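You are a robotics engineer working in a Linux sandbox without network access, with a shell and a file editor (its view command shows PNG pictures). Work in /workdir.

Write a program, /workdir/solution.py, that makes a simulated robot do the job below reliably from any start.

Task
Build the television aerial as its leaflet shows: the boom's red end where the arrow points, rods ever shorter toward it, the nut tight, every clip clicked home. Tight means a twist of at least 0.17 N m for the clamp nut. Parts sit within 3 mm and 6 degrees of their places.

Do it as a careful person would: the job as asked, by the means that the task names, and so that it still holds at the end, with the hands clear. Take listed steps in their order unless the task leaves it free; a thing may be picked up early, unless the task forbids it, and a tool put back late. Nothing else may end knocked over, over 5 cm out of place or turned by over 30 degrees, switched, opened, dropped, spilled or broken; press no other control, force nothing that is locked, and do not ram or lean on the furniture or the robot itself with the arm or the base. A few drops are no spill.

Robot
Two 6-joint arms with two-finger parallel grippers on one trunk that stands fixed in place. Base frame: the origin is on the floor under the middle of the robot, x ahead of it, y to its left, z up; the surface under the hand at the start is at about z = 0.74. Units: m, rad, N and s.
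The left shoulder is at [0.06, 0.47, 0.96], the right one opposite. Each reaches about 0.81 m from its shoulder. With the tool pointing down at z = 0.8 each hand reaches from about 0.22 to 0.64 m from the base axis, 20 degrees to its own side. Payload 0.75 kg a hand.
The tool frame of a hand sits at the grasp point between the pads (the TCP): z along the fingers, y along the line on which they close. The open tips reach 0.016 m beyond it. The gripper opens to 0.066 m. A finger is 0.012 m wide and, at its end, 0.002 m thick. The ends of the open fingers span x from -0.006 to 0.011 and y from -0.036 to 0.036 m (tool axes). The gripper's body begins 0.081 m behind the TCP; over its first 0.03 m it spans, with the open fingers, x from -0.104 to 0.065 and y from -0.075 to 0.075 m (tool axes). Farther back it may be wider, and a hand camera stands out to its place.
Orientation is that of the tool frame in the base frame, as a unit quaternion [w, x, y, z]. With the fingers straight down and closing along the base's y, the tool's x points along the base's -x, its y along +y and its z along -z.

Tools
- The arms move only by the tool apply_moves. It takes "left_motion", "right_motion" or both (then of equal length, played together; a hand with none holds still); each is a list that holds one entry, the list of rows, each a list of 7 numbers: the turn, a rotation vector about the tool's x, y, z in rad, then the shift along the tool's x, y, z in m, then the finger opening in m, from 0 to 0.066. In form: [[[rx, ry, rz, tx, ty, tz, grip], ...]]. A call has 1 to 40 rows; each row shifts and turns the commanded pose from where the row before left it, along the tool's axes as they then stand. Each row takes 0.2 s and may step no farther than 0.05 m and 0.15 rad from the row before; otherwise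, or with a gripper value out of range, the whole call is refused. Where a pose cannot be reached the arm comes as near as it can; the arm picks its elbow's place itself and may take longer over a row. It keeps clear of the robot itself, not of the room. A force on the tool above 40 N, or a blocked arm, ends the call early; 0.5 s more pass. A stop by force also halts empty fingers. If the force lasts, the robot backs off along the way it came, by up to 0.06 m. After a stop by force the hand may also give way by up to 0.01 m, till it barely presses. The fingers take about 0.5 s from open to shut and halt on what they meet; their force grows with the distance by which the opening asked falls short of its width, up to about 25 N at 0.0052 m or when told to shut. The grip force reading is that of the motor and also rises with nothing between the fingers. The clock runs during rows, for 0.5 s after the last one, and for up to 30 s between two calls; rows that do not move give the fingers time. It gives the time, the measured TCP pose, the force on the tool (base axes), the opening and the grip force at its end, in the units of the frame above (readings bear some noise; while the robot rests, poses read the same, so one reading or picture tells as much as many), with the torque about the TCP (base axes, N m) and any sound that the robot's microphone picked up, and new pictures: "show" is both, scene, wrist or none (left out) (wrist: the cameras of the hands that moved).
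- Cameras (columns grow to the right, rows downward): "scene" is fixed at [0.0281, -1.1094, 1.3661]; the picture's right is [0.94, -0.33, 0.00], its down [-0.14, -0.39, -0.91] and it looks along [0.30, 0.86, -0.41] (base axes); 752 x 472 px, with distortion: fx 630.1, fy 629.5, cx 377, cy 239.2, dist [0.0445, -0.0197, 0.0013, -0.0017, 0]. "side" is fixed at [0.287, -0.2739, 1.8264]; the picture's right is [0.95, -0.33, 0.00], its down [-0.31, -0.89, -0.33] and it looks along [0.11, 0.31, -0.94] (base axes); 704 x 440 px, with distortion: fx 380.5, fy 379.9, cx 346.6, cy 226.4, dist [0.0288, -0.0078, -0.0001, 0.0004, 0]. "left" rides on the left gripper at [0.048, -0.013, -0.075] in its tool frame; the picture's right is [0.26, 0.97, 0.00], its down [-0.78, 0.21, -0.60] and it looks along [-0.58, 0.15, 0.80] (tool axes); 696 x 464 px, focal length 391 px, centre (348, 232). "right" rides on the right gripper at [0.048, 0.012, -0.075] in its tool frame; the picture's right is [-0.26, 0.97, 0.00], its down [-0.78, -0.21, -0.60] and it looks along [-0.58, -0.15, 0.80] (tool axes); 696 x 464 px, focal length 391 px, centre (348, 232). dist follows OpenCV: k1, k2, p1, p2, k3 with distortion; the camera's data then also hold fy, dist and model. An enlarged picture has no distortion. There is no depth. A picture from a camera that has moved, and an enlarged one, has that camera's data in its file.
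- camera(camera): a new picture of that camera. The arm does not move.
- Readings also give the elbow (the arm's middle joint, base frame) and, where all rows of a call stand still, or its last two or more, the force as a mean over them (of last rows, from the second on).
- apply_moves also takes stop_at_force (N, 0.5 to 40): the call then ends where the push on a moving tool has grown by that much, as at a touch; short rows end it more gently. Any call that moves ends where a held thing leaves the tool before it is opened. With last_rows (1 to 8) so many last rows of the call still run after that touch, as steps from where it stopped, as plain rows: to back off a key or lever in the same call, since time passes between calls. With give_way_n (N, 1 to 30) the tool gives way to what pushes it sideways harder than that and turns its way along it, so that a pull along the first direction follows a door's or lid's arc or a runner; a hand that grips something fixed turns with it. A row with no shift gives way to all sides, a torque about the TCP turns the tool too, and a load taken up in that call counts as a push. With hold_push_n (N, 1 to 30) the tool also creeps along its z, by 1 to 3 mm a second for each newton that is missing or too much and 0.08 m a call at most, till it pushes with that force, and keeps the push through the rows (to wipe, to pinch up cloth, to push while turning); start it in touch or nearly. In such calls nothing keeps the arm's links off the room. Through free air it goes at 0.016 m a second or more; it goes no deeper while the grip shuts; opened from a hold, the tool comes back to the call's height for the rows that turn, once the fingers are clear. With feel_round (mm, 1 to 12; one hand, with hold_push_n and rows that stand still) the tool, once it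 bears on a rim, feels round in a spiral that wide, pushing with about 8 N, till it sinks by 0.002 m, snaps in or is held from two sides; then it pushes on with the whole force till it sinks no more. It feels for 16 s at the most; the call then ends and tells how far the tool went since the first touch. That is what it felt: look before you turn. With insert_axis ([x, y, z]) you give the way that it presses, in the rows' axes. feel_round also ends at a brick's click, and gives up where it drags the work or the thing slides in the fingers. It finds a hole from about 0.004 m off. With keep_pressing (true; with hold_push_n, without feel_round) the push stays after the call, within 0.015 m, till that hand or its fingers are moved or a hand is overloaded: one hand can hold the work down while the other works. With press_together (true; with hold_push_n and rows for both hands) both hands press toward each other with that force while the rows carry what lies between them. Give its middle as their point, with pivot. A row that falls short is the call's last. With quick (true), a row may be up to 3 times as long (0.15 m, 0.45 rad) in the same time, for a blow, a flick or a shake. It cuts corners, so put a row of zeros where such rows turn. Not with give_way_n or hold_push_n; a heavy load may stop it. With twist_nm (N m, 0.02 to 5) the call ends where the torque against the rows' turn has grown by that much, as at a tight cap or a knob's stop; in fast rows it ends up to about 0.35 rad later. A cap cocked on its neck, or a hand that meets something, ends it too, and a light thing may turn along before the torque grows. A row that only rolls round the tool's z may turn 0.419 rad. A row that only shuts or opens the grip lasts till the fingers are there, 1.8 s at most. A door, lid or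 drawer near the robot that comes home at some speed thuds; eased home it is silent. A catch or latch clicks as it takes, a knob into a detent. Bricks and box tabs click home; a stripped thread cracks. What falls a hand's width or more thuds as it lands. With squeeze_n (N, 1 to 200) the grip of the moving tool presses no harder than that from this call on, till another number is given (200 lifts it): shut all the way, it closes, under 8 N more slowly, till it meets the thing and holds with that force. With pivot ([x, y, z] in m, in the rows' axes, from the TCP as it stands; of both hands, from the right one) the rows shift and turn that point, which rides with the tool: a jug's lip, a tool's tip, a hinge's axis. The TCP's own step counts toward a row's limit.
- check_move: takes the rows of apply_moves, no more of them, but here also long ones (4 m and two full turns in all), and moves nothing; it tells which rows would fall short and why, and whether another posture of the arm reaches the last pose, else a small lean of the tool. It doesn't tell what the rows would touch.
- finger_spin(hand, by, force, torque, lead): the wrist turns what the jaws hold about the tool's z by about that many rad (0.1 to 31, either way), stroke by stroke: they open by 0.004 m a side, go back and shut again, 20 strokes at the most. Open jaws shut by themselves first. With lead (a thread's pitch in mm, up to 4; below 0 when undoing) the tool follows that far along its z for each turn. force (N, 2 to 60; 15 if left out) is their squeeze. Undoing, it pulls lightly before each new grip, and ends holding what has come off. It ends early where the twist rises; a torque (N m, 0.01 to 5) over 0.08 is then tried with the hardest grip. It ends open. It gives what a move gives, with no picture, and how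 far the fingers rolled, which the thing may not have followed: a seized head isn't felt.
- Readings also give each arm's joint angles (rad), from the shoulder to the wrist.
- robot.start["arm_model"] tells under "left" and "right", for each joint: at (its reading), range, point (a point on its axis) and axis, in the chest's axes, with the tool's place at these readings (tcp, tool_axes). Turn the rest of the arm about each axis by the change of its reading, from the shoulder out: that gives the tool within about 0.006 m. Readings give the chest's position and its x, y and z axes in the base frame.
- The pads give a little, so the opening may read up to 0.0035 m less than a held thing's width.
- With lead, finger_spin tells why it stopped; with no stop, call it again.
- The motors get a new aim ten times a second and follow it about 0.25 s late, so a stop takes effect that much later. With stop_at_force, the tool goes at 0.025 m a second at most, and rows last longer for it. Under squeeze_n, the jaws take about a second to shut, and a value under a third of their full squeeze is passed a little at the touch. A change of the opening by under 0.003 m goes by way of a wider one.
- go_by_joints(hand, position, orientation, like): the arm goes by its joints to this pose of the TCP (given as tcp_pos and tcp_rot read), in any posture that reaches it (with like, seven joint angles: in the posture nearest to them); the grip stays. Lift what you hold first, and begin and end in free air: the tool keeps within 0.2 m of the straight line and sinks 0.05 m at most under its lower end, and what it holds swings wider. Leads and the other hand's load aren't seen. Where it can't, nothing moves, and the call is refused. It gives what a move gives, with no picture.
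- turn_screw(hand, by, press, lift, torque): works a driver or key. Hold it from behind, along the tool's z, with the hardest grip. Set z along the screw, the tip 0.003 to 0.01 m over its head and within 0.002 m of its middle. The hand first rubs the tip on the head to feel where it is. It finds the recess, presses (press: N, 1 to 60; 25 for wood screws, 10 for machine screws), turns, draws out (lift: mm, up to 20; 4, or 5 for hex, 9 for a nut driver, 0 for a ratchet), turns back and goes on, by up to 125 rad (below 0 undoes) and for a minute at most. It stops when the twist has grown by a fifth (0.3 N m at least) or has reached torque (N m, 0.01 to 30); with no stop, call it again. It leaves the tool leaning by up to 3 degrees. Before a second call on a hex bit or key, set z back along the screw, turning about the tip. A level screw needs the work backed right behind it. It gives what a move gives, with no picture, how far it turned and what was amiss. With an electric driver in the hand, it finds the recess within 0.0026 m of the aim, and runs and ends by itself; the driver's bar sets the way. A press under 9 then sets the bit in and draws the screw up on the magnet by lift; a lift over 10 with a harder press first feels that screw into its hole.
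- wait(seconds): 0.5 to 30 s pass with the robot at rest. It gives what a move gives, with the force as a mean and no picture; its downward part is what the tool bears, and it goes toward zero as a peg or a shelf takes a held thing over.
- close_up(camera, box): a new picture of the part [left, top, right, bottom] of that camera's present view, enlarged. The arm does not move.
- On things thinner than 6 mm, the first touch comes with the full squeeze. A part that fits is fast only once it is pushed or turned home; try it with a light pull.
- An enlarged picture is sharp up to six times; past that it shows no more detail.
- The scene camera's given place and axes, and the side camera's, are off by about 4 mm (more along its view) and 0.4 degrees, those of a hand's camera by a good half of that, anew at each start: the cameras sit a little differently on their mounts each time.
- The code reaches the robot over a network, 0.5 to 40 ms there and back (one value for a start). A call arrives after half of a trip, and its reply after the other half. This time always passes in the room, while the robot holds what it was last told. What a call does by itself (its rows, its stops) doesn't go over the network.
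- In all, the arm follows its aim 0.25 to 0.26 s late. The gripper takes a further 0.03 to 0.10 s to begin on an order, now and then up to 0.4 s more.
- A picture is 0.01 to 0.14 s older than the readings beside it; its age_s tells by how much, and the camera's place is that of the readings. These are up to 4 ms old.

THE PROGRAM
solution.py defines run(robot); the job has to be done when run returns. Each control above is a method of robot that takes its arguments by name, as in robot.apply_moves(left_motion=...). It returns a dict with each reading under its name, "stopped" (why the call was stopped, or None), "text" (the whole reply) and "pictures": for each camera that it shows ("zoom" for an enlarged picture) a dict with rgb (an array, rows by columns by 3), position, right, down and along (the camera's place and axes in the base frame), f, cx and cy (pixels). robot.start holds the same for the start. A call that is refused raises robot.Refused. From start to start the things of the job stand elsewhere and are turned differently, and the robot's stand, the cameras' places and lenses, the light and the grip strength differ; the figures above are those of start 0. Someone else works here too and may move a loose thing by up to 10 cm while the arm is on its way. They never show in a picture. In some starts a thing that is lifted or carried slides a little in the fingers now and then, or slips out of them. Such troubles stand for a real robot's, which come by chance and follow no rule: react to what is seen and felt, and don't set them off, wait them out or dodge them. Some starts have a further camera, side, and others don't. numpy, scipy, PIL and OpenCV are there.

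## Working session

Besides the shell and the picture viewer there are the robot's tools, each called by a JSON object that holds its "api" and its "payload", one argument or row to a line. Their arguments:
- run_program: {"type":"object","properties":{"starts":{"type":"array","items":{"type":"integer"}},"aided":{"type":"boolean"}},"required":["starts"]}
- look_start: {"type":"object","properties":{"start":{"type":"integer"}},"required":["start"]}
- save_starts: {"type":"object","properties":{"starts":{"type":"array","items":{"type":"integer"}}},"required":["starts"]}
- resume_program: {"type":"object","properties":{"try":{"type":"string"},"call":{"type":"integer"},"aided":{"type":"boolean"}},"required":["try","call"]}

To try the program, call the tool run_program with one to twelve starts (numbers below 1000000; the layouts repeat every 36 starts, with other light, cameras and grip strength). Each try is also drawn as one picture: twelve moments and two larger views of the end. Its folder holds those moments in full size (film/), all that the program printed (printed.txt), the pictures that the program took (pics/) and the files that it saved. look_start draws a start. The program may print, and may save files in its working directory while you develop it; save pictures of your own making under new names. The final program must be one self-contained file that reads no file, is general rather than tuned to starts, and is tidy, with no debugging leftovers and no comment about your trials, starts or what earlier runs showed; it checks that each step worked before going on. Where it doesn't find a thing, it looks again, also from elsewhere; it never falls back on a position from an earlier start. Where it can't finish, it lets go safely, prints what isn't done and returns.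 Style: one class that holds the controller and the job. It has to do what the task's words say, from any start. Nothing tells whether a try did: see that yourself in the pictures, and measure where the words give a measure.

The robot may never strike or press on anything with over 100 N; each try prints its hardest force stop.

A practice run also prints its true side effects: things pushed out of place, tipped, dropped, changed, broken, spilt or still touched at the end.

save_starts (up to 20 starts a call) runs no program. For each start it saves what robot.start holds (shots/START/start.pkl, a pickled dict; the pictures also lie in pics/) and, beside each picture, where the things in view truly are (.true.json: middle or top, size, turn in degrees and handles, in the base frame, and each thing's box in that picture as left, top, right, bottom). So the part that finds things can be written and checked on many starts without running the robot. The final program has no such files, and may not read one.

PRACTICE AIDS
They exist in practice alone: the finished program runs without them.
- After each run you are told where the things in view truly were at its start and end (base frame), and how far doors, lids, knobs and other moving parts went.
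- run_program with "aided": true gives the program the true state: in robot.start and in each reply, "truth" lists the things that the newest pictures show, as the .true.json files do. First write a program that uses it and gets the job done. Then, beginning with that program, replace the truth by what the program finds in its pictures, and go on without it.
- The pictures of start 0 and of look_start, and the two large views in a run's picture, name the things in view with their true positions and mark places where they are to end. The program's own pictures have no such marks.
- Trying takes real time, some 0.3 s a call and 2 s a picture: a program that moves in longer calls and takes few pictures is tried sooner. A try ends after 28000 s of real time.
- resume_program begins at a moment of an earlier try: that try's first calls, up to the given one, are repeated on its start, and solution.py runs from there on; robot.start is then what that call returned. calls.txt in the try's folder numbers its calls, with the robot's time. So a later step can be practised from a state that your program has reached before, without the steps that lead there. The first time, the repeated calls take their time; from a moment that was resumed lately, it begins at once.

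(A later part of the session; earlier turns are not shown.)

```bash
cd /workdir && sed -n 420,830p solution.py
```

```text
            block((-217, -211), 14.6, (0.2, 14.8), "black", 0.7),
            *[mark(circle(6.6, (x, 0), 12), height, "metal", facing)
              for x in BOOM_HOLES.values() for height, facing in ((15.1, 1), (0, -1))]]


def dipole_pieces():
    bend = [(12 * np.cos(angle), 68 + 12 * np.sin(angle), 11) for angle in np.linspace(0, np.pi, 6)]
    loop = [(12, -21, 11), (12, -80, 11), (-2, -80, 11), (-12, -71, 11), (-12, -21, 11)]
    wires = ([(12, 21, 11), *bend, (-12, 21, 11)], loop)
    return [block(39, 42.9, (9.1, 13), "black", 0.6), *clip_pieces(27, "black"),
            *[block((side * 12.9, side * 16), 35.9, (13, 19.9), "black", 0.6) for side in (-1, 1)],
            *[block(25.8, (side * 14.9, side * 18), (13, 19.9), "black", 0.6) for side in (-1, 1)],
            *[tube(start, end, 3.9, "rod") for wire in wires for start, end in zip(wire, wire[1:])]]


def bracket_pieces():
    posts = ((14, 71), (-20, 35))
    return [block(43.8, 22.9, (9.1, 15), "black", 0.6), *clip_pieces(43.8, "black"),
            *[block((x - 7.85, x + 7.85), 14.9, (15, top), "black", 0.4) for x, top in posts],
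            *[mark(circle(7.2, (x, 0), 12), top, "black") for x, top in posts]]


def balun_pieces():
    return [block(24.2, 28.2, (0, 1.5), "board", 0.1), block(12, 14, (1.5, 15.6), "black", 2),
            *[block(13, (y - 0.45, y + 0.45), (1.5, 16.1), "copper") for y in (-3, -1, 1, 3)]]


def cover_pieces():
    mouth = np.multiply([(1, 1), (-1, 1), (-1, -1), (1, -1)], (16.3, 18.3))
    return [block(39, 42.9, (0, 20.8), "white", 0.7), mark(mouth, 0, "white", -1)]


def nut_pieces():
    return [prism(circle(19.4), 2, (0, 6.3), "black"), prism(circle(21.9), 2, (6.3, 16), "black"),
            mark(circle(6.6), 16, "black"), mark(circle(6.6), 0, "black", -1)]


def grips_at(point, closing, width, around=None, depth=4.5, above=-np.inf, cost=0.0, seats=True):
    """The ways to hold a part at a point (mm): between two faces, or anywhere around an axis.

    The fingertips reach beyond the point by the depth, but stay above a height. Some grips do not serve to seat it."""
    grips = []
    for spin in np.radians((0, 180) if around is None else np.arange(0, 360, 10 + 10 * around[2])):
        across = turn((Z if closing[2] == 0 else X) * spin if around is None else around * spin) @ closing
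        first = unit(np.cross(across, Z if abs(across[2]) < 0.99 else X))
        for lean in np.radians(np.arange(0, 360, 7.5)):
            forward = turn(across * lean) @ first
            if around is None or around[2] or abs(forward @ around) < 0.6:
                axes = np.array([np.cross(across, forward), across, forward]).T
                pad = np.array([PAD_MIDDLE, 0, FINGER_END - depth * MM])
                tool = frame(np.multiply(point, MM) - axes @ pad, axes)
                tool[2, 3] += max(above * MM - lowest_of_hand(tool, 0)[0], 0)
                grips += [Record(hand=hand, tool=tool, pad=pad, width=width * MM, cost=cost, seats=seats)
                          for hand in range(len(HANDS))]
    return grips


def landmark(paint, point, size, reach=5, tries=8, on_rod=False, score=0.33):
    """The patch of paint by which a part is spotted, how far off that may be, and how many spots to try."""
    return Record(paint=list(PAINTS).index(paint), point=np.multiply(point, MM), size=size * MM, reach=reach * MM,
                  tries=tries, on_rod=on_rod, score=score)


def part_of(name, pieces, spotted_by, grips, base=None, seat=(0, 0, 0), entry=6.5, turns=(0,), sides=(),
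            slants=(), clicks=True, push=12, tips=TIPS, lean=np.pi):
    """A part: how it looks and is held, where it sits on its base, and how far it slides in to get there.

    The turns about z are those that leave it the same. The sides and slants are other ways in which it can lie,
    and the tips are tilts from which it falls upright. It is pressed home with no more than the push, by a hand
    that leans no more than the lean."""
    grips = Record(**{field: np.array([vars(grip)[field] for grip in grips]) for field in vars(grips[0])})
    grips.seats &= np.pi - tilt(grips.tool) < lean
    return Record(name=name, pieces=pieces, shape=shape_of(*pieces), landmark=spotted_by, grips=grips, base=base,
                  seat=frame(np.multiply(seat, MM)), entry=entry * MM, turns=turns, sides=sides,
                  slants=[unit(Z + 0.55 * way) for way in slants], clicks=clicks, push=push, tips=tips,
                  pose=None, fitting=None, source=None, lost=False, shifts=0, spoiled=[], mirages=[], doubts=[])


def overturned(part, pose):
    """The pose at which a part takes up the same room with its top and underside swapped."""
    return pose @ frame(Z * part.shape.high[2], turn(X * np.pi))


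def make_fixtures():
    """The things that the parts are laid out on."""
    ribs = [block(50, (y - 5, y + 5), (8, 16), "wood") for y in (-120, 120)]
    shapes = {"pink mat": shape_of(block(327, 177, (0, 8), "pink", 1), block((-144, -104), 7, (8, 16), "pink")),
              "cream mat": shape_of(block(327, 175, (0, 8), "cream", 1)),
              "cradle": shape_of(block(50, 279.5, (0, 8), "wood", 0.5), *ribs)}
    return {name: Record(name=name, shape=shape, pose=None) for name, shape in shapes.items()}


def make_parts():
    """The parts, in the order of the leaflet."""
    def rod(name, length, paint, base, seat):
        grips = grips_at((0, 0, 17), X, 12, depth=3.5, above=13.5)
        for y in (-26, 26):
            grips += grips_at((0, y, 15), X, 6, around=Y, depth=2.5, cost=4, seats=False)
        spotted_by = landmark(paint, (0, 0, 14), 16, 7.5, 10, True, 0.36 if paint in ("grey", "white") else 0.25)
        return part_of(name, rod_pieces(length, paint), spotted_by, grips, base, seat, turns=HALF_TURNS, sides=(X, -Z))

    # The bracket hides the aerial from a camera that faces away from it.
    astride = grips_at((0, 0, 12), Y, 23)
    for grip in astride:
        grip.cost += 3 * (grip.tool[0, 0] > 0)
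    by_post = (grips_at((14, 0, 45), X, 15.7, depth=3, cost=1, seats=False)
               + grips_at((14, 0, 58), Y, 14.9, depth=4, cost=1.5, seats=False))
    parts = [
        part_of("foot", foot_pieces(), landmark("red", (59, -32, 21), 16, tries=12, score=0.42),
                grips_at((0, 0, 50), Y, 24, depth=7) + grips_at((0, 0, 50), X, 32, depth=7), clicks=False),
        part_of("knob", [prism(circle(22.1), 2, (0, 16.1), "white", 0.8), mark(circle(5.6, count=12), 0, "white", -1)],
                landmark("white", (0, 0, 10), 22, tries=16, score=0.5), grips_at((0, 0, 7), Y, 22, around=Z, depth=4),
                "foot", (0, -40.1, 24.3), 11.5, ANY_TURN, (X,), (X,), push=14, lean=0.45),
        part_of("boom", boom_pieces(), landmark("red", (219, 0, 8), 12, tries=12, score=0.5),
                grips_at((0, 0, 13.5), Y, 15, depth=3.5) + grips_at((0, 0, 7.5), Z, 15, depth=1, seats=False),
                "foot", (0, 0, 59.2), 29, sides=(Y,), clicks=False, push=8, tips=(0.66 * X, -0.66 * X)),
        part_of("washer", [prism(circle(12), 2, (0, 1.6), "metal"), mark(circle(6.6), 1.6, "metal")],
                landmark("metal", (0, 0, 1), 11, tries=40), grips_at((0, 0, 0.8), Y, 12, around=Z, depth=2.5),
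                "foot", (0, 0, 74.3), 14, ANY_TURN, clicks=False, push=0),
        part_of("nut", nut_pieces(), landmark("black", (0, 0, 10), 22, score=0.45),
                grips_at((0, 0, 12), Y, 22, around=Z, depth=4),
                "foot", (0, 0, 75.9 + THREAD / MM), 5.5, ANY_TURN, (X,), (X,), clicks=False, push=6),
        *[rod(paint + " director", length, paint, "boom", (BOOM_HOLES[paint], 0, 6))
          for paint, length in DIRECTOR_LENGTHS.items()],
        part_of("dipole", dipole_pieces(), landmark("black", (0, 0, 14), 40, score=0.4),
                grips_at((0, 0, 11), Y, 43, depth=4) + grips_at((0, 0, 11.5), X, 39, depth=2.5, cost=1, seats=False),
                "boom", (BOOM_HOLES["dipole"], 0, 6)),
        part_of("balun", balun_pieces(), landmark("board", (0, 0, 2), 26, reach=7.5, score=0.2),
                grips_at((0, 0, 12.5), Y, 14, depth=4) + grips_at((0, 0, 12.5), X, 13, depth=4, cost=0.5),
                "dipole", (0, 0, 13), 7, HALF_TURNS, slants=(X, Y), clicks=False, push=4),
        part_of("cover", cover_pieces(), landmark("white", (0, 0, 14), 40, reach=7.5, score=0.5),
                grips_at((0, 0, 14), X, 39) + grips_at((0, 0, 14), Y, 43),
                "dipole", (0, 0, 13), 7, HALF_TURNS, (X, Y), lean=0.6),
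        part_of("bracket", bracket_pieces(), landmark("black", (3, 0, 20), 28, reach=12.5, score=0.4),
                astride + by_post, "boom", (BOOM_HOLES["bracket"], 0, 6), sides=(Y, -Y, X)),
        rod("low reflector", 175, "white", "bracket", (-20, 0, 25.9)),
        rod("high reflector", 175, "white", "bracket", (14, 0, 61.9)),
    ]
    return {part.name: part for part in parts}


# ---------------------------------------------------------------- the bench

TABLE = 0.74
HOVER = 0.07
# How long the job may take, and how many tries in a row may fail.
TIME_ALLOWED, TRIES = 4000, 10
# The moment about its post that the foot bears before it tips.
TIPPING = 1.6
# How far the fingertips may be planned to reach below the bench, which they then graze.
GRAZE = 0.002
CELL = 0.002
BENCH = np.dstack(np.meshgrid(np.arange(0.2, 0.82, CELL), np.arange(-0.72, 0.72, CELL), 0, indexing="ij"))
# The heights at which things lie: the bench, the mats and their ribs. What falls may also land on the foot's plate.
FLOORS, PLATE = (0, 0.008, 0.016), 0.021
# The top of the pink mat's rib, on which the washer is laid out.
RIB = np.array([-0.124, 0, 0.016])
# The value of an edge map where nothing can be seen: as good as a poor edge.
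BLANK = 60
# Survey stations: x and sideways distance of the spot looked at, range, yaw and lean of the tool.
SURVEY = ((0.36, 0.20, 0.33, 0.3, -0.35), (0.30, 0.16, 0.28, -0.1, -0.1), (0.34, 0.02, 0.33, 0.9, -0.3),
          (0.41, 0.08, 0.28, 0.2, 0.0), (0.54, 0.02, 0.36, 0.6, -0.05), (0.60, 0.16, 0.33, -0.3, 0.05),
          (0.66, 0.30, 0.29, 0.3, 0.1), (0.62, 0.34, 0.32, 0.9, 0.0), (0.56, 0.44, 0.28, 1.5, 0.1),
          (0.56, 0.48, 0.32, -0.2, -0.15), (0.36, 0.50, 0.32, -1.2, -0.3), (0.30, 0.50, 0.28, 0.1, -0.1),
          (0.30, 0.38, 0.28, 1.0, -0.1), (0.40, 0.34, 0.30, -0.7, -0.25))

# Looks around a spot: how far beyond and beside it, and the yaw and lean of the tool.
CLOSE_LOOKS = ((0, 0, 0, -0.3), (0, 0.06, 0.8, -0.2), (0.05, 0, 0, 0.1), (0, -0.06, -0.8, -0.2), (-0.06, 0, 0.3, -0.5))
# All the room that the leaflet and the neighbour's instruments may take up, with y from the middle of this job's place.
LEAFLET = shape_of(prism([(665, 0), (900, 0), (900, 260), (770, 260)], 1, (-250, 250), "white"))
NEIGHBOUR = shape_of(block((490, 800), (485, 800), (0, 55), "white"), block((585, 800), (490, 800), (0, 110), "white"))


def cells_of(points):
    """The index of the bench's cells that these points lie over."""
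    cells = np.round((points[..., :2] - BENCH[0, 0, :2]) / CELL).astype(int)
    return tuple(np.moveaxis(np.clip(cells, 0, np.subtract(BENCH.shape[:2], 1)), -1, 0))


def spread_over(xs, ys, yaws):
    """Level poses at all these places and headings."""
    turned = [turn(Z * yaw) for yaw in yaws]
    return np.array([frame((x, y, 0), axes) for x in xs for y in ys for axes in turned])


def glide(start, goals, count=9):
    """For each goal, level poses along the straight way to it."""
    shares = np.linspace(0, 1, count)[:, None]
    turns = wrap(heading(goals) - heading(start))[:, None, None] * shares * Z
    poses = np.tile(start, (len(goals), count, 1, 1))
    poses[..., :3, :3] = Rotation.from_rotvec(turns.reshape(-1, 3)).as_matrix().reshape(-1, count, 3, 3) @ start[:3, :3]
    poses[..., :2, 3] += shares * (goals[:, None, :2, 3] - start[:2, 3])
    return poses


def widened(cells, margin):
    """A map of the bench in which each cell has the greatest value within a margin."""
    size = 2 * round(margin / CELL) + 1
    return cv2.dilate(np.float32(cells), cv2.getStructuringElement(cv2.MORPH_ELLIPSE, (size, size)))


class AerialBuilder:
    """The controller of both arms, and the job."""

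    def __init__(self, robot):
        self.robot = robot
        self.sited, self.tight, self.refitted = False, False, None
        # The last sound of a clip, where the last one came loose, how many are in, and how many have popped out.
        self.sound, self.loose_place, self.clicks, self.pops = None, np.zeros(3), 0, 0
        self.arms, self.reply = {}, robot.start
        start = robot.start
        for hand in HANDS:
            w, *xyz = start[hand + "_tcp_rot"]
            tool = frame(start[hand + "_tcp_pos"], Rotation.from_quat([*xyz, w]).as_matrix())
            picture = start["pictures"].get(hand) or robot.camera(camera=hand)["pictures"][hand]
            axes = np.array([picture["right"], picture["down"], picture["along"]]).T
            camera = frame(picture["position"], Rotation.from_matrix(axes).as_matrix())
            shoulder = np.add(start["chest position"], start["arm_model"][hand]["point"][1])
            self.arms[hand] = Record(
                hand=hand, side=np.sign(shoulder[1]), shoulder=shoulder,
                mount=inverse(tool) @ camera, calibration=np.zeros(len(CALIBRATION_SPREAD)),
                slack=np.zeros(6), opening=OPEN, held=None, parked=False, cast=np.ones(3))
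        self.parts, self.fixtures = make_parts(), make_fixtures()
        self.table, self.station = TABLE, 0.0
        self.read(start)

    # ------------------------------------------------------------ kinematics

    def read(self, reply):
        """Takes in the readings of a reply."""
        self.reply = reply
        for hand, arm in self.arms.items():
            joints = np.delete(reply[hand + "_joint angles"], 2) * JOINT_SIGNS[hand]
            miss = reply[hand + "_tcp_pos"] - arm.shoulder - chain(joints)[0][:3, 3]
            moves = jacobian(joints)[:3]
            arm.joints = joints + moves.T @ np.linalg.solve(moves @ moves.T + 0.2 * np.eye(3), miss)
            arm.width = reply[hand + "_width"]
            arm.tool = self.tool_pose(arm, arm.joints)
            if arm.held:
                self.put(arm.held, arm.tool @ arm.hold)
        self.listen(reply)

    def listen(self, reply):
        """Keeps count of the clips that are in, by their sounds."""
        for self.sound in re.findall(r"\b(?:snap|pop)", " ".join(re.findall("heard.*", reply["text"]))):
            arm = min(self.arms.values(), key=lambda arm: arm.tool[2, 3])
            if self.sound == "snap":
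                self.clicks = min(self.clicks + 1, len(self.clips()) + bool(arm.held and arm.held.fitting is None))
            else:
                self.clicks, self.pops, self.loose_place = self.clicks - 1, self.pops + 1, arm.tool[:3, 3]

    @staticmethod
    def joint_error(joints, calibration):
        return calibration[:6] + np.r_[0, calibration[12:], 0] * gravity_load(joints)

    def tool_pose(self, arm, joints, calibration=None):
        """Where the tool truly is at these joint readings."""
        calibration = arm.calibration if calibration is None else calibration
        return shifted(chain(joints + self.joint_error(joints, calibration))[0], arm.shoulder)

    @staticmethod
    def camera_mount(arm, calibration=None):
        return nudged(np.eye(4), (arm.calibration if calibration is None else calibration)[6:12]) @ arm.mount

    @staticmethod
    def within_reach(arm, tool):
        """The pose, drawn level toward the shoulder as far as the arm needs."""
        wrist = tool[:3, 3] - tool[:3, 2] * WRIST - arm.shoulder
        excess = max(np.hypot(*wrist[:2]) - np.sqrt(REACH ** 2 - wrist[2] ** 2), 0)
        return shifted(tool, -excess * unit(wrist * [1, 1, 0]))

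    def joints_for(self, arm, tool):
        """The joint readings at which the tool truly has this pose, or comes nearest to it."""
        joints = solve_joints(self.within_reach(arm, tool)[:3, 3] - arm.shoulder, tool[:3, :3])
        joints -= self.joint_error(joints - arm.calibration[:6], arm.calibration)
        return np.clip(wrap(joints), JOINT_LOW, JOINT_HIGH)

    # ---------------------------------------------------------------- motion

    def trace(self, arm, goals, pace=0.042):
        """Joint angles, one set a row, along straight lines through the goal poses."""
        path = [arm.joints]
        for goal in goals:
            first, last = path[-1], self.joints_for(arm, goal)
            origin, end = self.tool_pose(arm, first), self.tool_pose(arm, last)
            shift = end[:3, 3] - origin[:3, 3]
            between = [chain(first + share * (last - first))[0] for share in np.linspace(0, 1, 5)]
            angle = sum(np.linalg.norm(difference(a, b)[3:]) for a, b in zip(between, between[1:]))
            count = int(np.ceil(max(np.linalg.norm(shift) / pace, angle / min(0.135, 5 * pace), 1)))
            shares = list(np.arange(1, count + 1) / count)
            if goal is goals[-1] and max(np.linalg.norm(shift), angle / 5) / count > 0.012:
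                shares.insert(-1, 1 - 0.2 / count)
            for share in shares:
                blend = first + share * (last - first)
                joints = self.joints_for(arm, frame(origin[:3, 3] + share * shift, self.tool_pose(arm, blend)[:3, :3]))
                joints[5] = np.clip(blend[5] + wrap(joints[5] - blend[5]), JOINT_LOW[5], JOINT_HIGH[5])
                path.append(joints)
        return path[1:]

    @staticmethod
    def rows_for(arm, path, rest):
        """Rows that lead each motor's aim by its dead band; the last goal, its lead, and each joint's last stroke.

        To rest, the aims end in the middle of the dead band, where the joints do not creep."""
        joints, slack = arm.joints, arm.slack
        pose, strokes, aims, rows = chain(joints + slack)[0], np.zeros(6), [], []
        for goal in path:
            change = np.where(np.abs(goal - joints) > 0.0004, goal - joints, 0)
            strokes = np.where(change * strokes < 0, 0, strokes) + change
            slack = np.where(change == 0, slack, np.where(change < 0, *dead_band(goal)))
            if not aims and np.abs(slack - arm.slack).max() > 0.008:
                aims.append(joints + slack)
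            joints = joints + change
            aims.append(joints + slack)
        if rest:
            slack = dead_band(joints).mean(0)
            aims += [aims[-1], aims[-1], joints + slack]
        for aim in aims:
            step, pose = inverse(pose) @ chain(aim)[0], chain(aim)[0]
            rotation, shift = turn_vector(step), step[:3, 3]
            count = int(max(np.linalg.norm(shift) / 0.0495, np.linalg.norm(rotation) / 0.149)) + 1
            for index in range(count):
                local = turn(rotation * index / count).T @ shift / count
                rows.append([*map(float, rotation / count), *map(float, local), float(arm.opening)])
        return rows, joints, slack, strokes

    def follow(self, paths, touching=False, rest=False, show="none", **options):
        """Plays a joint path for each hand given."""
        plans = {hand: self.rows_for(self.arms[hand], path, rest) for hand, path in paths.items()}
        length = max(len(plan[0]) for plan in plans.values())
        for first in range(0, length, 40):
            motions = {}
            for hand, (rows, *_) in plans.items():
                still = [[0.0] * 6 + [float(self.arms[hand].opening)]] * (length - len(rows))
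                motions[hand + "_motion"] = [(rows + still)[first:first + 40]]
            self.read(self.robot.apply_moves(**motions, show=show if first + 40 >= length else "none", **options))
            if self.reply["stopped"]:
                break
        for hand, (_, goal, lead, strokes) in plans.items():
            arm = self.arms[hand]
            band, short = dead_band(arm.joints), goal - arm.joints
            arm.slack, arm.parked = lead + short, False
            if self.reply["stopped"]:
                arm.slack = band.mean(0)
            elif not (touching or rest and self.is_borne(arm)):
                has_moved = (strokes != 0) & (np.abs(strokes) - short * np.sign(strokes) > 0.001)
                arm.slack = np.where(has_moved, lead + np.clip(0.7 * short, -0.005, 0.005),
                                     np.clip(arm.slack, band[0] - 0.005, band[1] + 0.005))
        if self.reply["stopped"] and "twist_nm" not in options:
            raise RuntimeError(f"the arm was stopped: {self.reply['stopped']}")

    def move(self, arm, *goals, opening=None, pace=0.042, **options):
        if opening is not None:
            arm.opening = min(opening, OPEN)
        self.follow({arm.hand: self.trace(arm, goals, pace)}, **options)

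    def set_opening(self, arm, opening, rows=1, **options):
        arm.opening = min(opening, OPEN)
        self.follow({arm.hand: [arm.joints] * rows}, touching=True, **options)

    def relax(self, arm):
        """Stops pressing on whatever the tool touches."""
        self.follow({arm.hand: [arm.joints]}, touching=True, rest=True)

    def is_borne(self, arm):
        """Whether something bears the hand up, with the arm at rest."""
        return self.reply[arm.hand + "_ft_force"][2] > 4.5

    def settle(self, arm, goal):
        """Goes gently to a pose close by, again where the arm's scatter leaves it off, but no lower than a touch."""
        miss = np.zeros(3)
        for tolerance in np.linspace(0.0012, 0.0027, 6):
            self.move(arm, shifted(goal, np.clip(0.4 * miss, -MM, MM)), pace=0.008, rest=True)
            if self.is_borne(arm):
                self.relax(arm)
                goal, tolerance = shifted(goal, Z * (arm.tool - goal)[2, 3]), 0.0027
            miss = (goal - arm.tool)[:3, 3]
            if np.abs(miss).max() < tolerance:
                return

    # -------------------------------------------------- pictures, calibration

    def view_of(self, arm, picture):
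        """A picture, with what is needed to project into it."""
        view = Record(arm=arm, joints=arm.joints, width=arm.width, f=picture["f"],
                      rgb=np.ascontiguousarray(picture["rgb"], np.uint8),
                      centre=np.array([picture["cx"], picture["cy"]]) - 0.5,
                      size=np.array(picture["rgb"].shape[1::-1]), cache={})
        self.locate(view)
        return view

    def locate(self, view):
        view.tool = self.tool_pose(view.arm, view.joints)
        view.camera = view.tool @ self.camera_mount(view.arm)
        view.blockers = self.fingers(view.tool, view.width)

    def photograph(self, arm):
        reply = self.robot.camera(camera=arm.hand)
        self.listen(reply)
        return self.view_of(arm, reply["pictures"][arm.hand])

    @staticmethod
    def project(view, points):
        local = (points - view.camera[:3, 3]) @ view.camera[:3, :3]
        return local[..., :2] / np.maximum(local[..., 2:], 0.005) * view.f + view.centre

    @staticmethod
    def cast(view, pixels, height):
        """Where the rays through these pixels are at a height."""
        pixels = (np.asarray(pixels, float) - view.centre) / view.f
        rays = np.concatenate([pixels, np.ones_like(pixels[..., :1])], -1) @ view.camera[:3, :3].T
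```

```bash
cd /workdir && cat src/70_handle.py
```

```text
    # -------------------------------------------------------------- handling

    def travel(self, arm, goal, opening=None, via=(), pace=0.042, **options):
        """Goes up over everything, across, and down to the goal."""
        for other in self.arms.values():
            if other is not arm and not other.parked:
                self.park(other)
        self.cross(arm, goal, opening, via, pace, **options)

    def cross(self, arm, goal, opening=None, via=(), pace=0.042, **options):
        carried = self.family(arm.held) if arm.held else []
        points = np.vstack([np.zeros(3), *[apply(inverse(arm.tool) @ part.pose, part.shape.skin) for part in carried]])
        last = self.joints_for(arm, goal)
        tools = np.array([self.tool_pose(arm, joints) for joints in np.linspace(arm.joints, last, 9)])
        lowest = np.min([*lowest_of_hand(tools, OPEN), apply_each(tools, points)[..., 2].min(1)], 0)
        height = self.top(*carried) + (tools[:, 2, 3] - lowest).max() + 0.03
        goals = [shifted(pose, Z * max(height - pose[2, 3], 0)) for pose in (arm.tool, *via, goal)]
        self.move(arm, *goals, goal, opening=opening, pace=pace, **options)

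    def carry(self, arm, goal):
        """Carries the held part to a pose. The boom is swung round over the middle of the bench."""
        tool, via = goal @ inverse(arm.hold), []
        if arm.held.name == "boom" and abs(wrap(heading(goal @ inverse(arm.held.pose)))) > 0.6:
            via = [shifted(pose, X * (0.42 - pose[0, 3])) for pose in (arm.tool, tool)]
        self.travel(arm, tool, via=via, pace=0.03)

    def park(self, arm):
        self.cross(arm, frame([0.3, arm.side * 0.5, 1.02], DOWN))
        arm.parked = True

    def latest_view(self, arm):
        picture = self.reply["pictures"].get(arm.hand)
        return self.view_of(arm, picture) if picture else self.photograph(arm)

    def track(self, part, views, spread=0.003, yaw=0.06):
        """Measures a part anew, with all that is fitted to it, as it lies in the last of the views.

        If it is not found so, it may have been pushed or tipped since the earlier ones."""
        distance, lean = np.linalg.norm(views[-1].camera[:3, 3] - part.pose[:3, 3]), lean_of(part.pose)
        tries = (views, spread, yaw, np.linalg.norm(lean) < 0.06), (views[-1:], 0.004, 0.06, False)
        for some, spread, yaw, level in tries:
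            reach = int(np.clip(2 * spread * views[-1].f / distance, 6, 24))
            weight = self.lying_weight(part, part.pose, [spread, spread, 0.002], 0.004 if level else 0.03, yaw)
            found = self.fit(self.whole_shape(part), nudged(part.pose, np.r_[0, 0, 0, lean * level]), some, weight,
                             self.bodies(*self.family(part)), (reach, (reach + 3) // 2, 4, 3))
            self.note('track', part, found, difference(found.seen[-1], part.pose))  #DEV
            if found.met[-1] > 0.8 * part.landmark.score * (found.shown[-1] + 8):
                return self.put(part, found.seen[-1])
        part.lost = True
        raise RuntimeError(f"the {part.name} is not where it was")

    def measure_hold(self, arm, view):
        """Measures how the held part sits in the fingers: as it was gripped, unless it has plainly slid."""
        part, pad = arm.held, view.tool @ frame(arm.grip.pad)
        if arm.width < arm.grip.width - 0.005:
            raise RuntimeError(f"the {part.name} has slipped out of the fingers")

        def fit_from(pose, spread):
            weight = weight_at(weight_of([spread, 0.0004, spread], [0.01, 35 * spread, 0.01]), pad, pose)
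            return self.fit(part.shape, pose, [view], weight, self.bodies(part), (12, 7, 4, 3), VIEW_SLACK / 10)

        found, slid = fit_from(view.tool @ arm.anchor, 0.0006), [fit_from(part.pose, 0.0016)]
        if max(found.score, slid[0].score) < max(part.landmark.score, 0.8 * arm.clarity):
            self.note('poor hold', part, found, np.zeros(1))  #DEV
            slid += [fit_from(pad @ frame((x, 0, z), turn(Y * angle)) @ inverse(pad) @ part.pose, 0.0016)
                     for x in (-0.004, 0, 0.004) for z in (0, 0.004) for angle in (-0.25, 0, 0.25)]
        best = max(slid, key=lambda found: found.score)
        if best.score > 1.12 * found.score:
            self.say('   slid', part.name, found.score, best.score)  #DEV
            found, arm.anchor = best, inverse(view.tool) @ best.pose
        self.note('hold', part, found, difference(inverse(view.tool) @ found.pose, arm.hold))  #DEV
        if found.score < 0.7 * part.landmark.score:
            raise RuntimeError(f"the {part.name} is not in the fingers as it should be")
        arm.hold, arm.clarity = inverse(view.tool) @ found.pose, found.score
        self.put(part, found.pose)

    def grasp(self, part, plan):
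        """Looks at a part from close by and grips it."""
        arm, grip = plan.arm, plan.grip
        self.travel(arm, part.pose @ grip.tool @ frame(-Z * HOVER), OPEN, show="wrist")
        views = [self.latest_view(arm)]
        self.track(part, views, 0.005)
        self.move(arm, part.pose @ grip.tool @ frame(-Z * 0.025), opening=plan.opening, pace=0.02, show="wrist")
        views.append(self.latest_view(arm))
        self.track(part, views, 0.002)
        views, part.doubts = part.doubts + views, []
        lie = self.other_lie(part, views) if part.fitting is None else None
        if lie is not None:
            part.doubts = views
            self.put(part, lie)
            raise RuntimeError(f"the {part.name} lies another way round")
        part.spoiled.append(grip)
        self.settle(arm, part.pose @ grip.tool)
        self.set_opening(arm, 0, 2)
        self.say('gripped', part.name, arm.width * 1e3, grip.width * 1e3, self.reply[arm.hand + '_finger_force'])  #DEV
        if not -0.004 < arm.width - grip.width < 0.0015:
            part.lost = True
            self.release(arm, max(plan.opening, arm.width + 0.008))
            self.step_back(arm)
            raise RuntimeError(f"the fingers did not close on the {part.name}")
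        off = difference(inverse(arm.tool) @ part.pose @ grip.tool @ frame(grip.pad), frame(grip.pad))
        self.say('   off', off * 1e3)  #DEV
        arm.hold = nudged(frame(grip.pad), off * [1, 0, 1, 0, 1, 0]) @ inverse(grip.tool @ frame(grip.pad))
        arm.held, arm.grip, arm.anchor, arm.clarity = part, grip, arm.hold, 0.0
        if part.pose[2, 3] < self.table + 0.045 and part.fitting is None:
            part.source = part.pose

    def way_out(self, arm, pose):
        """Poses that lift the held part from a pose. What lies under the aerial is first drawn out from there."""
        part, back = arm.held, inverse(arm.hold)
        others, low = self.bodies(*self.family(part)), shifted(pose, 0.025 * Z)
        roof = widened(self.relief([(member.shape, member.pose) for member in self.family(self.parts["foot"])]), 0.012)
        bodies = [(part.shape, pose), *self.fingers(pose @ back, arm.width)]
        points = np.vstack([apply(place, shape.skin) for shape, place in bodies])

        def is_roofed(shift):
            return np.any(roof[cells_of(points + shift)] > np.maximum(points[:, 2] - self.table, 0.05))

        def is_free(pose):
            gaps = [gap_between((part.shape, pose), other) for other in others]
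            return (min(*gaps, self.hand_gap(pose @ back, arm.width, others)) > 0.002
                    and np.isfinite(self.strain(pose, pick(arm.grip, None))[0]))

        if pose[2, 3] < self.table + 0.045 and is_roofed(0):
            ways = [turn(Z * angle) @ X for angle in ANY_TURN]
            for shift in (way * length for length in np.arange(0.01, 0.2, 0.01) for way in ways):
                if not is_roofed(shift) and all(is_free(shifted(low, shift * share)) for share in (1, 0.75, 0.5, 0.25)):
                    self.say('   way out', shift * 1e3)  #DEV
                    return [low, shifted(low, shift), shifted(pose, shift + 0.04 * Z)]
        return [shifted(pose, 0.04 * Z)]

    def take(self, part, plan):
        arm = plan.arm
        self.grasp(part, plan)
        self.move(arm, *[pose @ inverse(arm.hold) for pose in self.way_out(arm, part.pose)], pace=0.015, show="wrist")
        self.measure_hold(arm, self.latest_view(arm))

    def release(self, arm, opening=None, push=0):
        """Opens the fingers and draws them back. A clip is let go under a light push, lest it be pulled out."""
        opening = opening or self.best_opening(arm.tool, arm.width + 0.001, self.bodies(*self.family(arm.held)))[1]
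        if push:
            self.bear(arm, arm.tool, push, rows=1)
        else:
            self.relax(arm)
        arm.held, tool = None, arm.tool
        self.set_opening(arm, opening)
        self.move(arm, tool @ frame(-Z * 0.03), pace=0.015)

    def step_back(self, arm):
        """Draws the open hand back until it has a good view of where it has been."""
        self.move(arm, arm.tool @ frame(-Z * 0.04), opening=OPEN, show="wrist")
        return self.latest_view(arm)

    def set_down(self, arm, goal, rest):
        """Carries the held part to a pose on the bench, lets go, and looks whether it has come to rest as meant."""
        part = arm.held
        self.carry(arm, shifted(goal, 0.02 * Z))
        self.move(arm, shifted(goal, 0.008 * Z) @ inverse(arm.hold), pace=0.008, show="wrist")
        self.measure_hold(arm, self.latest_view(arm))
        self.move(arm, shifted(goal, -0.0025 * Z) @ inverse(arm.hold), pace=0.004, touching=True)
        self.put(part, shifted(rest, (part.pose - goal)[:3, 3] * [1, 1, 0]))
        resting = part.pose
        self.release(arm)
        self.put(part, resting)
        self.track(part, [self.step_back(arm)], 0.005)

    def slide(self, foot, plan):
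        """Draws the foot over the bench, bearing some of its weight."""
        arm = plan.arm
        self.grasp(foot, plan)
        path = [pose @ inverse(arm.hold) for pose in glide(foot.pose, plan.goal[None])[0]]
        self.move(arm, *[shifted(tool, 0.008 * Z) for tool in path], pace=0.008)
        self.say('slid', difference(path[-1], arm.tool) * 1e3)  #DEV
        self.move(arm, nudged(path[-1], difference(path[-1], arm.tool) * [1, 1, 0, 0, 0, 1]), pace=0.004)
        self.say('slid', difference(path[-1], arm.tool) * 1e3)  #DEV
        self.leave_foot(arm)

    def leave_foot(self, arm):
        foot = arm.held
        self.release(arm)
        self.put(foot, frame([*foot.pose[:2, 3], foot.source[2, 3]], turn(Z * heading(foot.pose))))
        self.track(foot, [self.step_back(arm)], 0.005)

    # --------------------------------------------------------------- seating

    def sight(self, arm, fitting, views):
        """Looks how far the held part is from its seat, in the seat's axes."""
        part, view = arm.held, self.latest_view(arm)
        self.measure_hold(arm, view)
        self.track(self.parts["foot"], [*views[-1:], view], 0.002 if views else 0.004, 0.005)
        views.append(view)
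        miss = difference(inverse(self.parts[part.base].pose @ fitting) @ part.pose, np.eye(4))
        self.say('sight', part.name, miss * 1e3)  #DEV
        return miss

    def over_seat(self, arm, fitting, height):
        """The tool pose that has the held part at a height over its seat."""
        return self.parts[arm.held.base].pose @ fitting @ frame(Z * height) @ inverse(arm.hold)

    def steer(self, arm, fitting, views):
        """Lets the held part down to hang over its seat, by sight. It only sinks, as the joints have play."""
        for height in arm.held.entry + np.array([0.01, 0.0075, 0.005]):
            self.move(arm, self.over_seat(arm, fitting, height), pace=0.008)
            miss = self.sight(arm, fitting, views)
            if np.hypot(*miss[:2]) < 0.0016 and np.linalg.norm(miss[3:]) < 0.03:
                return
        if np.hypot(*miss[:2]) > 0.005 or np.linalg.norm(miss[3:]) > 0.1:
            raise RuntimeError(f"the {arm.held.name} cannot be brought over its seat")

    def bear(self, arm, goal, force, rows=3):
        """Aims at a pose, and beyond it by what each joint gives under a downward push on the held part.

        Even a joint that is to stay is aimed afresh, which ends any push to the side."""
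        joints = self.joints_for(arm, goal)
        moves = jacobian(joints)
        push = -Z * force
        give = (push @ moves[:3] + np.cross(goal[:3, :3] @ arm.hold[:3, 3], push) @ moves[3:]) / STIFFNESS
        change = joints + give - arm.joints
        change = np.where(np.abs(change) < 0.0005, 0.0005 * np.sign(arm.slack), change)
        self.follow({arm.hand: [arm.joints + change * (row + 1) / rows for row in range(rows)]}, touching=True)

    def pushes(self, part):
        """Ever harder pushes on a part, short of tipping the foot."""
        lever = np.linalg.norm((part.pose - self.parts["foot"].pose)[:2, 3])
        return np.arange(2, min(part.push, TIPPING / max(lever, MM)) + 0.5, 2)

    def insert(self, arm, fitting, views, strays):
        """Lowers the held part into its seat and presses it home; says whether it got there.

        The aim allows for how far earlier landings strayed."""
        part = arm.held
        height = max(part.entry - (0.009 if part.push else 0.0045), 0.0005)
        self.steer(arm, fitting, views)
        bias = sum(strays, np.zeros(3)) / (len(strays) + 0.7)
        self.move(arm, self.over_seat(arm, fitting @ frame(-bias), height), pace=0.002, touching=True)
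        if self.sound == "snap":
            return True
        goal, miss = self.over_seat(arm, fitting, 0), self.sight(arm, fitting, views)
        strays.append(np.clip(miss[:3] + bias, -0.002, 0.002) * [1, 1, 0])
        has_entered = miss[2] < part.entry - 0.0025
        if np.hypot(*miss[:2]) > (0.003 if has_entered else 0.0013 if part.push else 0):
            return False
        if not part.push:
            self.move(arm, self.over_seat(arm, fitting, 0.005), pace=0.002, touching=True)
            return self.sight(arm, fitting, views)[2] < part.entry - 0.005
        if height > 0.001 and has_entered:
            self.move(arm, goal, pace=0.003, touching=True)
        for force in self.pushes(part):
            if self.sound != "snap":
                self.bear(arm, goal, force)
            if self.sound == "snap":
                return True
            miss = self.sight(arm, fitting, [])
            if miss[2] > part.entry - 0.0025 or (not part.clicks and miss[2] < 0.0015):
                break
        return not part.clicks and np.abs(miss[:3]).max() < 0.003

    def sits_home(self, part, views):
        """Whether the views show a part in its seat."""
        self.track(self.parts["foot"], views)
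        found = self.fit(part.shape, part.pose, views, weight_of(0.002, 0.03), self.bodies(part))
        miss = difference(inverse(part.pose) @ found.pose, np.eye(4))
        self.note('check', part, found, miss)  #DEV
        return (found.score > 0.75 * part.landmark.score and np.abs(miss[:3]).max() < 0.003
                and np.hypot(*miss[3:5]) < 0.09)

    def seat(self, part, plan):
        """Takes a part to its seat, and lets go of it only when it is in. A clip that has not snapped is noted."""
        arm, base, views, strays = plan.arm, self.parts[part.base], [], []
        fitting = inverse(base.pose) @ plan.goal
        self.take(part, plan)
        self.carry(arm, shifted(plan.goal, Z * (part.entry + 0.025)))
        self.sight(arm, fitting, views)
        self.sound = None
        while not self.insert(arm, fitting, views, strays):
            if len(strays) > 1 and np.linalg.norm((base.pose @ fitting - part.pose)[:3, 3]) < 0.003:
                self.loose_place = arm.tool[:3, 3]
                self.say('rests', part.name)  #DEV
                break
            # A clip that pops as it is lifted for another try had gone in unheard.
            pops = self.pops
            self.move(arm, self.over_seat(arm, fitting, part.entry + 0.02), pace=0.008)
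            self.clicks += part.clicks and self.pops > pops
            if len(strays) == TRIES:
                raise RuntimeError(f"the {part.name} does not go home")
        part.fitting = fitting
        self.release(arm, push=2 * part.clicks)
        self.put(base, base.pose)
        if not self.sits_home(part, [self.step_back(arm)]) and not (part.clicks and self.sound == "snap"):
            part.lost = True
            raise RuntimeError(f"the {part.name} does not sit in its place")

    def clips(self):
        return [part for part in self.parts.values() if part.clicks and part.fitting is not None]

    def press_clips(self):
        """Presses the clips home, from where one was left loose, until that one has snapped.

        If none does, the likeliest is to be taken out and fitted afresh. Once that has snapped, all are in."""
        clips = sorted(self.clips(), key=lambda part: np.linalg.norm(part.pose[:3, 3] + 0.02 * Z - self.loose_place))
        if clips[0] is self.refitted and self.sound == "snap":
            self.clicks, self.refitted = len(clips), None
        for part in [clips[0], *clips]:
            plan = self.plan_in_place(part) if self.clicks < len(clips) else None
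            if plan:
                self.say('press', part.name, self.clicks, len(self.clips()))  #DEV
                self.grasp(part, plan)
                goal = plan.arm.tool
                for force in self.pushes(part):
                    if self.clicks < len(clips):
                        self.bear(plan.arm, goal, force)
                self.release(plan.arm, push=2)
                self.track(self.parts["foot"], [self.step_back(plan.arm)])
        if self.clicks < len(clips):
            clips[0].fitting, self.refitted = None, clips[0]

    # ------------------------------------------------------- turning the nut

    def roll(self, arm, angle, **options):
        """Turns the hand about its own axis; gives the torque about that."""
        path = np.linspace(arm.joints, arm.joints + np.eye(6)[5] * angle, int(angle / 0.145) + 2)
        self.follow({arm.hand: path[1:]}, touching=True, **options)
        return -np.dot(self.reply[arm.hand + "_wrist_torque"], arm.tool[:3, 2])

    def wrench(self, arm):
        """Turns the hand on in small steps until the torque is ample; gives the greatest mean of five readings."""
        torques, most = [0.0] * 4, 0.0
        while most < AMPLE and len(torques) < 50:
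            torques.append(self.roll(arm, 0.05))
            most = max(most, np.mean(torques[-5:]))
        self.say('torques', np.array(torques[4:]) * 100, most)  #DEV
        return most

    def over_nut(self, arm, roll):
        """The upright tool pose that grips the nut, with the wrist rolled to this angle."""
        joints = self.joints_for(arm, self.parts["nut"].pose @ frame(Z * (0.0075 + FINGER_END), DOWN))
        return self.tool_pose(arm, np.r_[joints[:5], roll])

    def tighten(self):
        """Screws the nut down, stroke by stroke, and then tightens it in small steps."""
        nut, foot, snug = self.parts["nut"], self.parts["foot"], False
        arm = min(self.arms.values(), key=lambda arm: np.linalg.norm(arm.shoulder - nut.pose[:3, 3]))
        self.travel(arm, self.over_nut(arm, -STROKE / 2) @ frame(-Z * 0.03), 0.034, show="wrist")
        for _ in range(18):
            self.track(foot, [self.latest_view(arm)])
            self.settle(arm, self.over_nut(arm, -STROKE / 2))
            self.set_opening(arm, 0, 2)
            if not 0.016 < arm.width < 0.024:
                raise RuntimeError("the fingers did not close on the nut")
            begun = arm.joints[5]
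            self.bear(arm, arm.tool, 4 if snug else 2)
            if snug:
                self.tight, snug = self.wrench(arm) > TIGHT + WRIST_FRICTION, False
            else:
                torque = self.roll(arm, STROKE, twist_nm=0.12)
                snug = bool(self.reply["stopped"]) or torque > 0.15
                self.say('stroke', arm.joints[5] - begun, torque, snug, arm.width * 1e3)  #DEV
            height = max(nut.fitting[2, 3] - PITCH * (arm.joints[5] - begun) / (2 * np.pi), nut.seat[2, 3] - THREAD)
            nut.fitting = frame(Z * height)
            self.relax(arm)
            self.set_opening(arm, 0.034)
            if self.tight:
                self.move(arm, arm.tool @ frame(-Z * 0.03), pace=0.015)
                nut.fitting = shifted(nut.seat, -THREAD * Z)
                nut.lost = not self.sits_home(nut, [self.step_back(arm)])
                return
            self.move(arm, self.over_nut(arm, -STROKE / 2) @ frame(-Z * 0.004), show="wrist")
        raise RuntimeError("the nut does not get tight")
```

```bash
cd /workdir && rm -rf tmp/src_0810 && cp -r src tmp/src_0810 && cp solution.py tmp/solution_0810.py && grep -n "DEV\|open(\|import " solution.py; grep -n "#" solution.py | grep -v "^\S*\s*# -----" | head -70; cat rep.sh
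```

```text
7:import re
8:from contextlib import contextmanager
9:from functools import partial
10:from types import SimpleNamespace as Record
12:import cv2
13:import numpy as np
14:from scipy.sparse import csr_matrix
15:from scipy.spatial.transform import Rotation
112:# The top front edge of the trunk that bears the arms.
114:# Near full stretch the friction of the joints reads as a great force, so the arm is kept short of it.
120:# Spread of the calibration: joint zeros, camera shift, camera turn, joint flex.
123:# How far a thing may seem shifted and turned in one view, as the arm is never quite where it reads.
181:# Each paint's colour at the standard exposure, its darkest shade, its darkest when facing up, and its lightest.
194:# Highlights on the polished rods pass for edges, so these count for less.
348:# The rail, the motor, the camera and the housing opposite it.
376:# Each part is drawn upright, with its origin at the middle of its underside and x along the boom.
386:# The nut slides down its stud until it is this far over the washer; from there on it is screwed.
388:# The twist at which the nut is tight, what the wrist's friction may add to its reading, and the reading aimed at.
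521:    # The bracket hides the aerial from a camera that faces away from it.
565:# How long the job may take, and how many tries in a row may fail.
567:# The moment about its post that the foot bears before it tips.
569:# How far the fingertips may be planned to reach below the bench, which they then graze.
573:# The heights at which things lie: the bench, the mats and their ribs. What falls may also land on the foot's plate.
575:# The top of the pink mat's rib, on which the washer is laid out.
577:# The value of an edge map where nothing can be seen: as good as a poor edge.
579:# Survey stations: x and sideways distance of the spot looked at, range, yaw and lean of the tool.
586:# Looks around a spot: how far beyond and beside it, and the yaw and lean of the tool.
588:# All the room that the leaflet and the neighbour's instruments may take up, with y from the middle of this job's place.
627:        # The last sound of a clip, where the last one came loose, how many are in, and how many have popped out.
2130:            # A clip that pops as it is lifted for another try had gone in unheard.
#!/bin/bash
# rep.sh RUN : short report of a batch
for d in runs/$1_*; do echo "== $d $(tail -1 $d/log.txt | cut -c1-70) done:$(grep -c DONE $d/log.txt) sights:$(grep -c sight $d/log.txt)"; grep "TROUBLE\|pop\|thud\|crack\|press\|Error\|MISSING \['\|stopped\|torques" $d/log.txt | grep -v "torque grew" | cut -c1-150 | head -${2:-12}; done
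```

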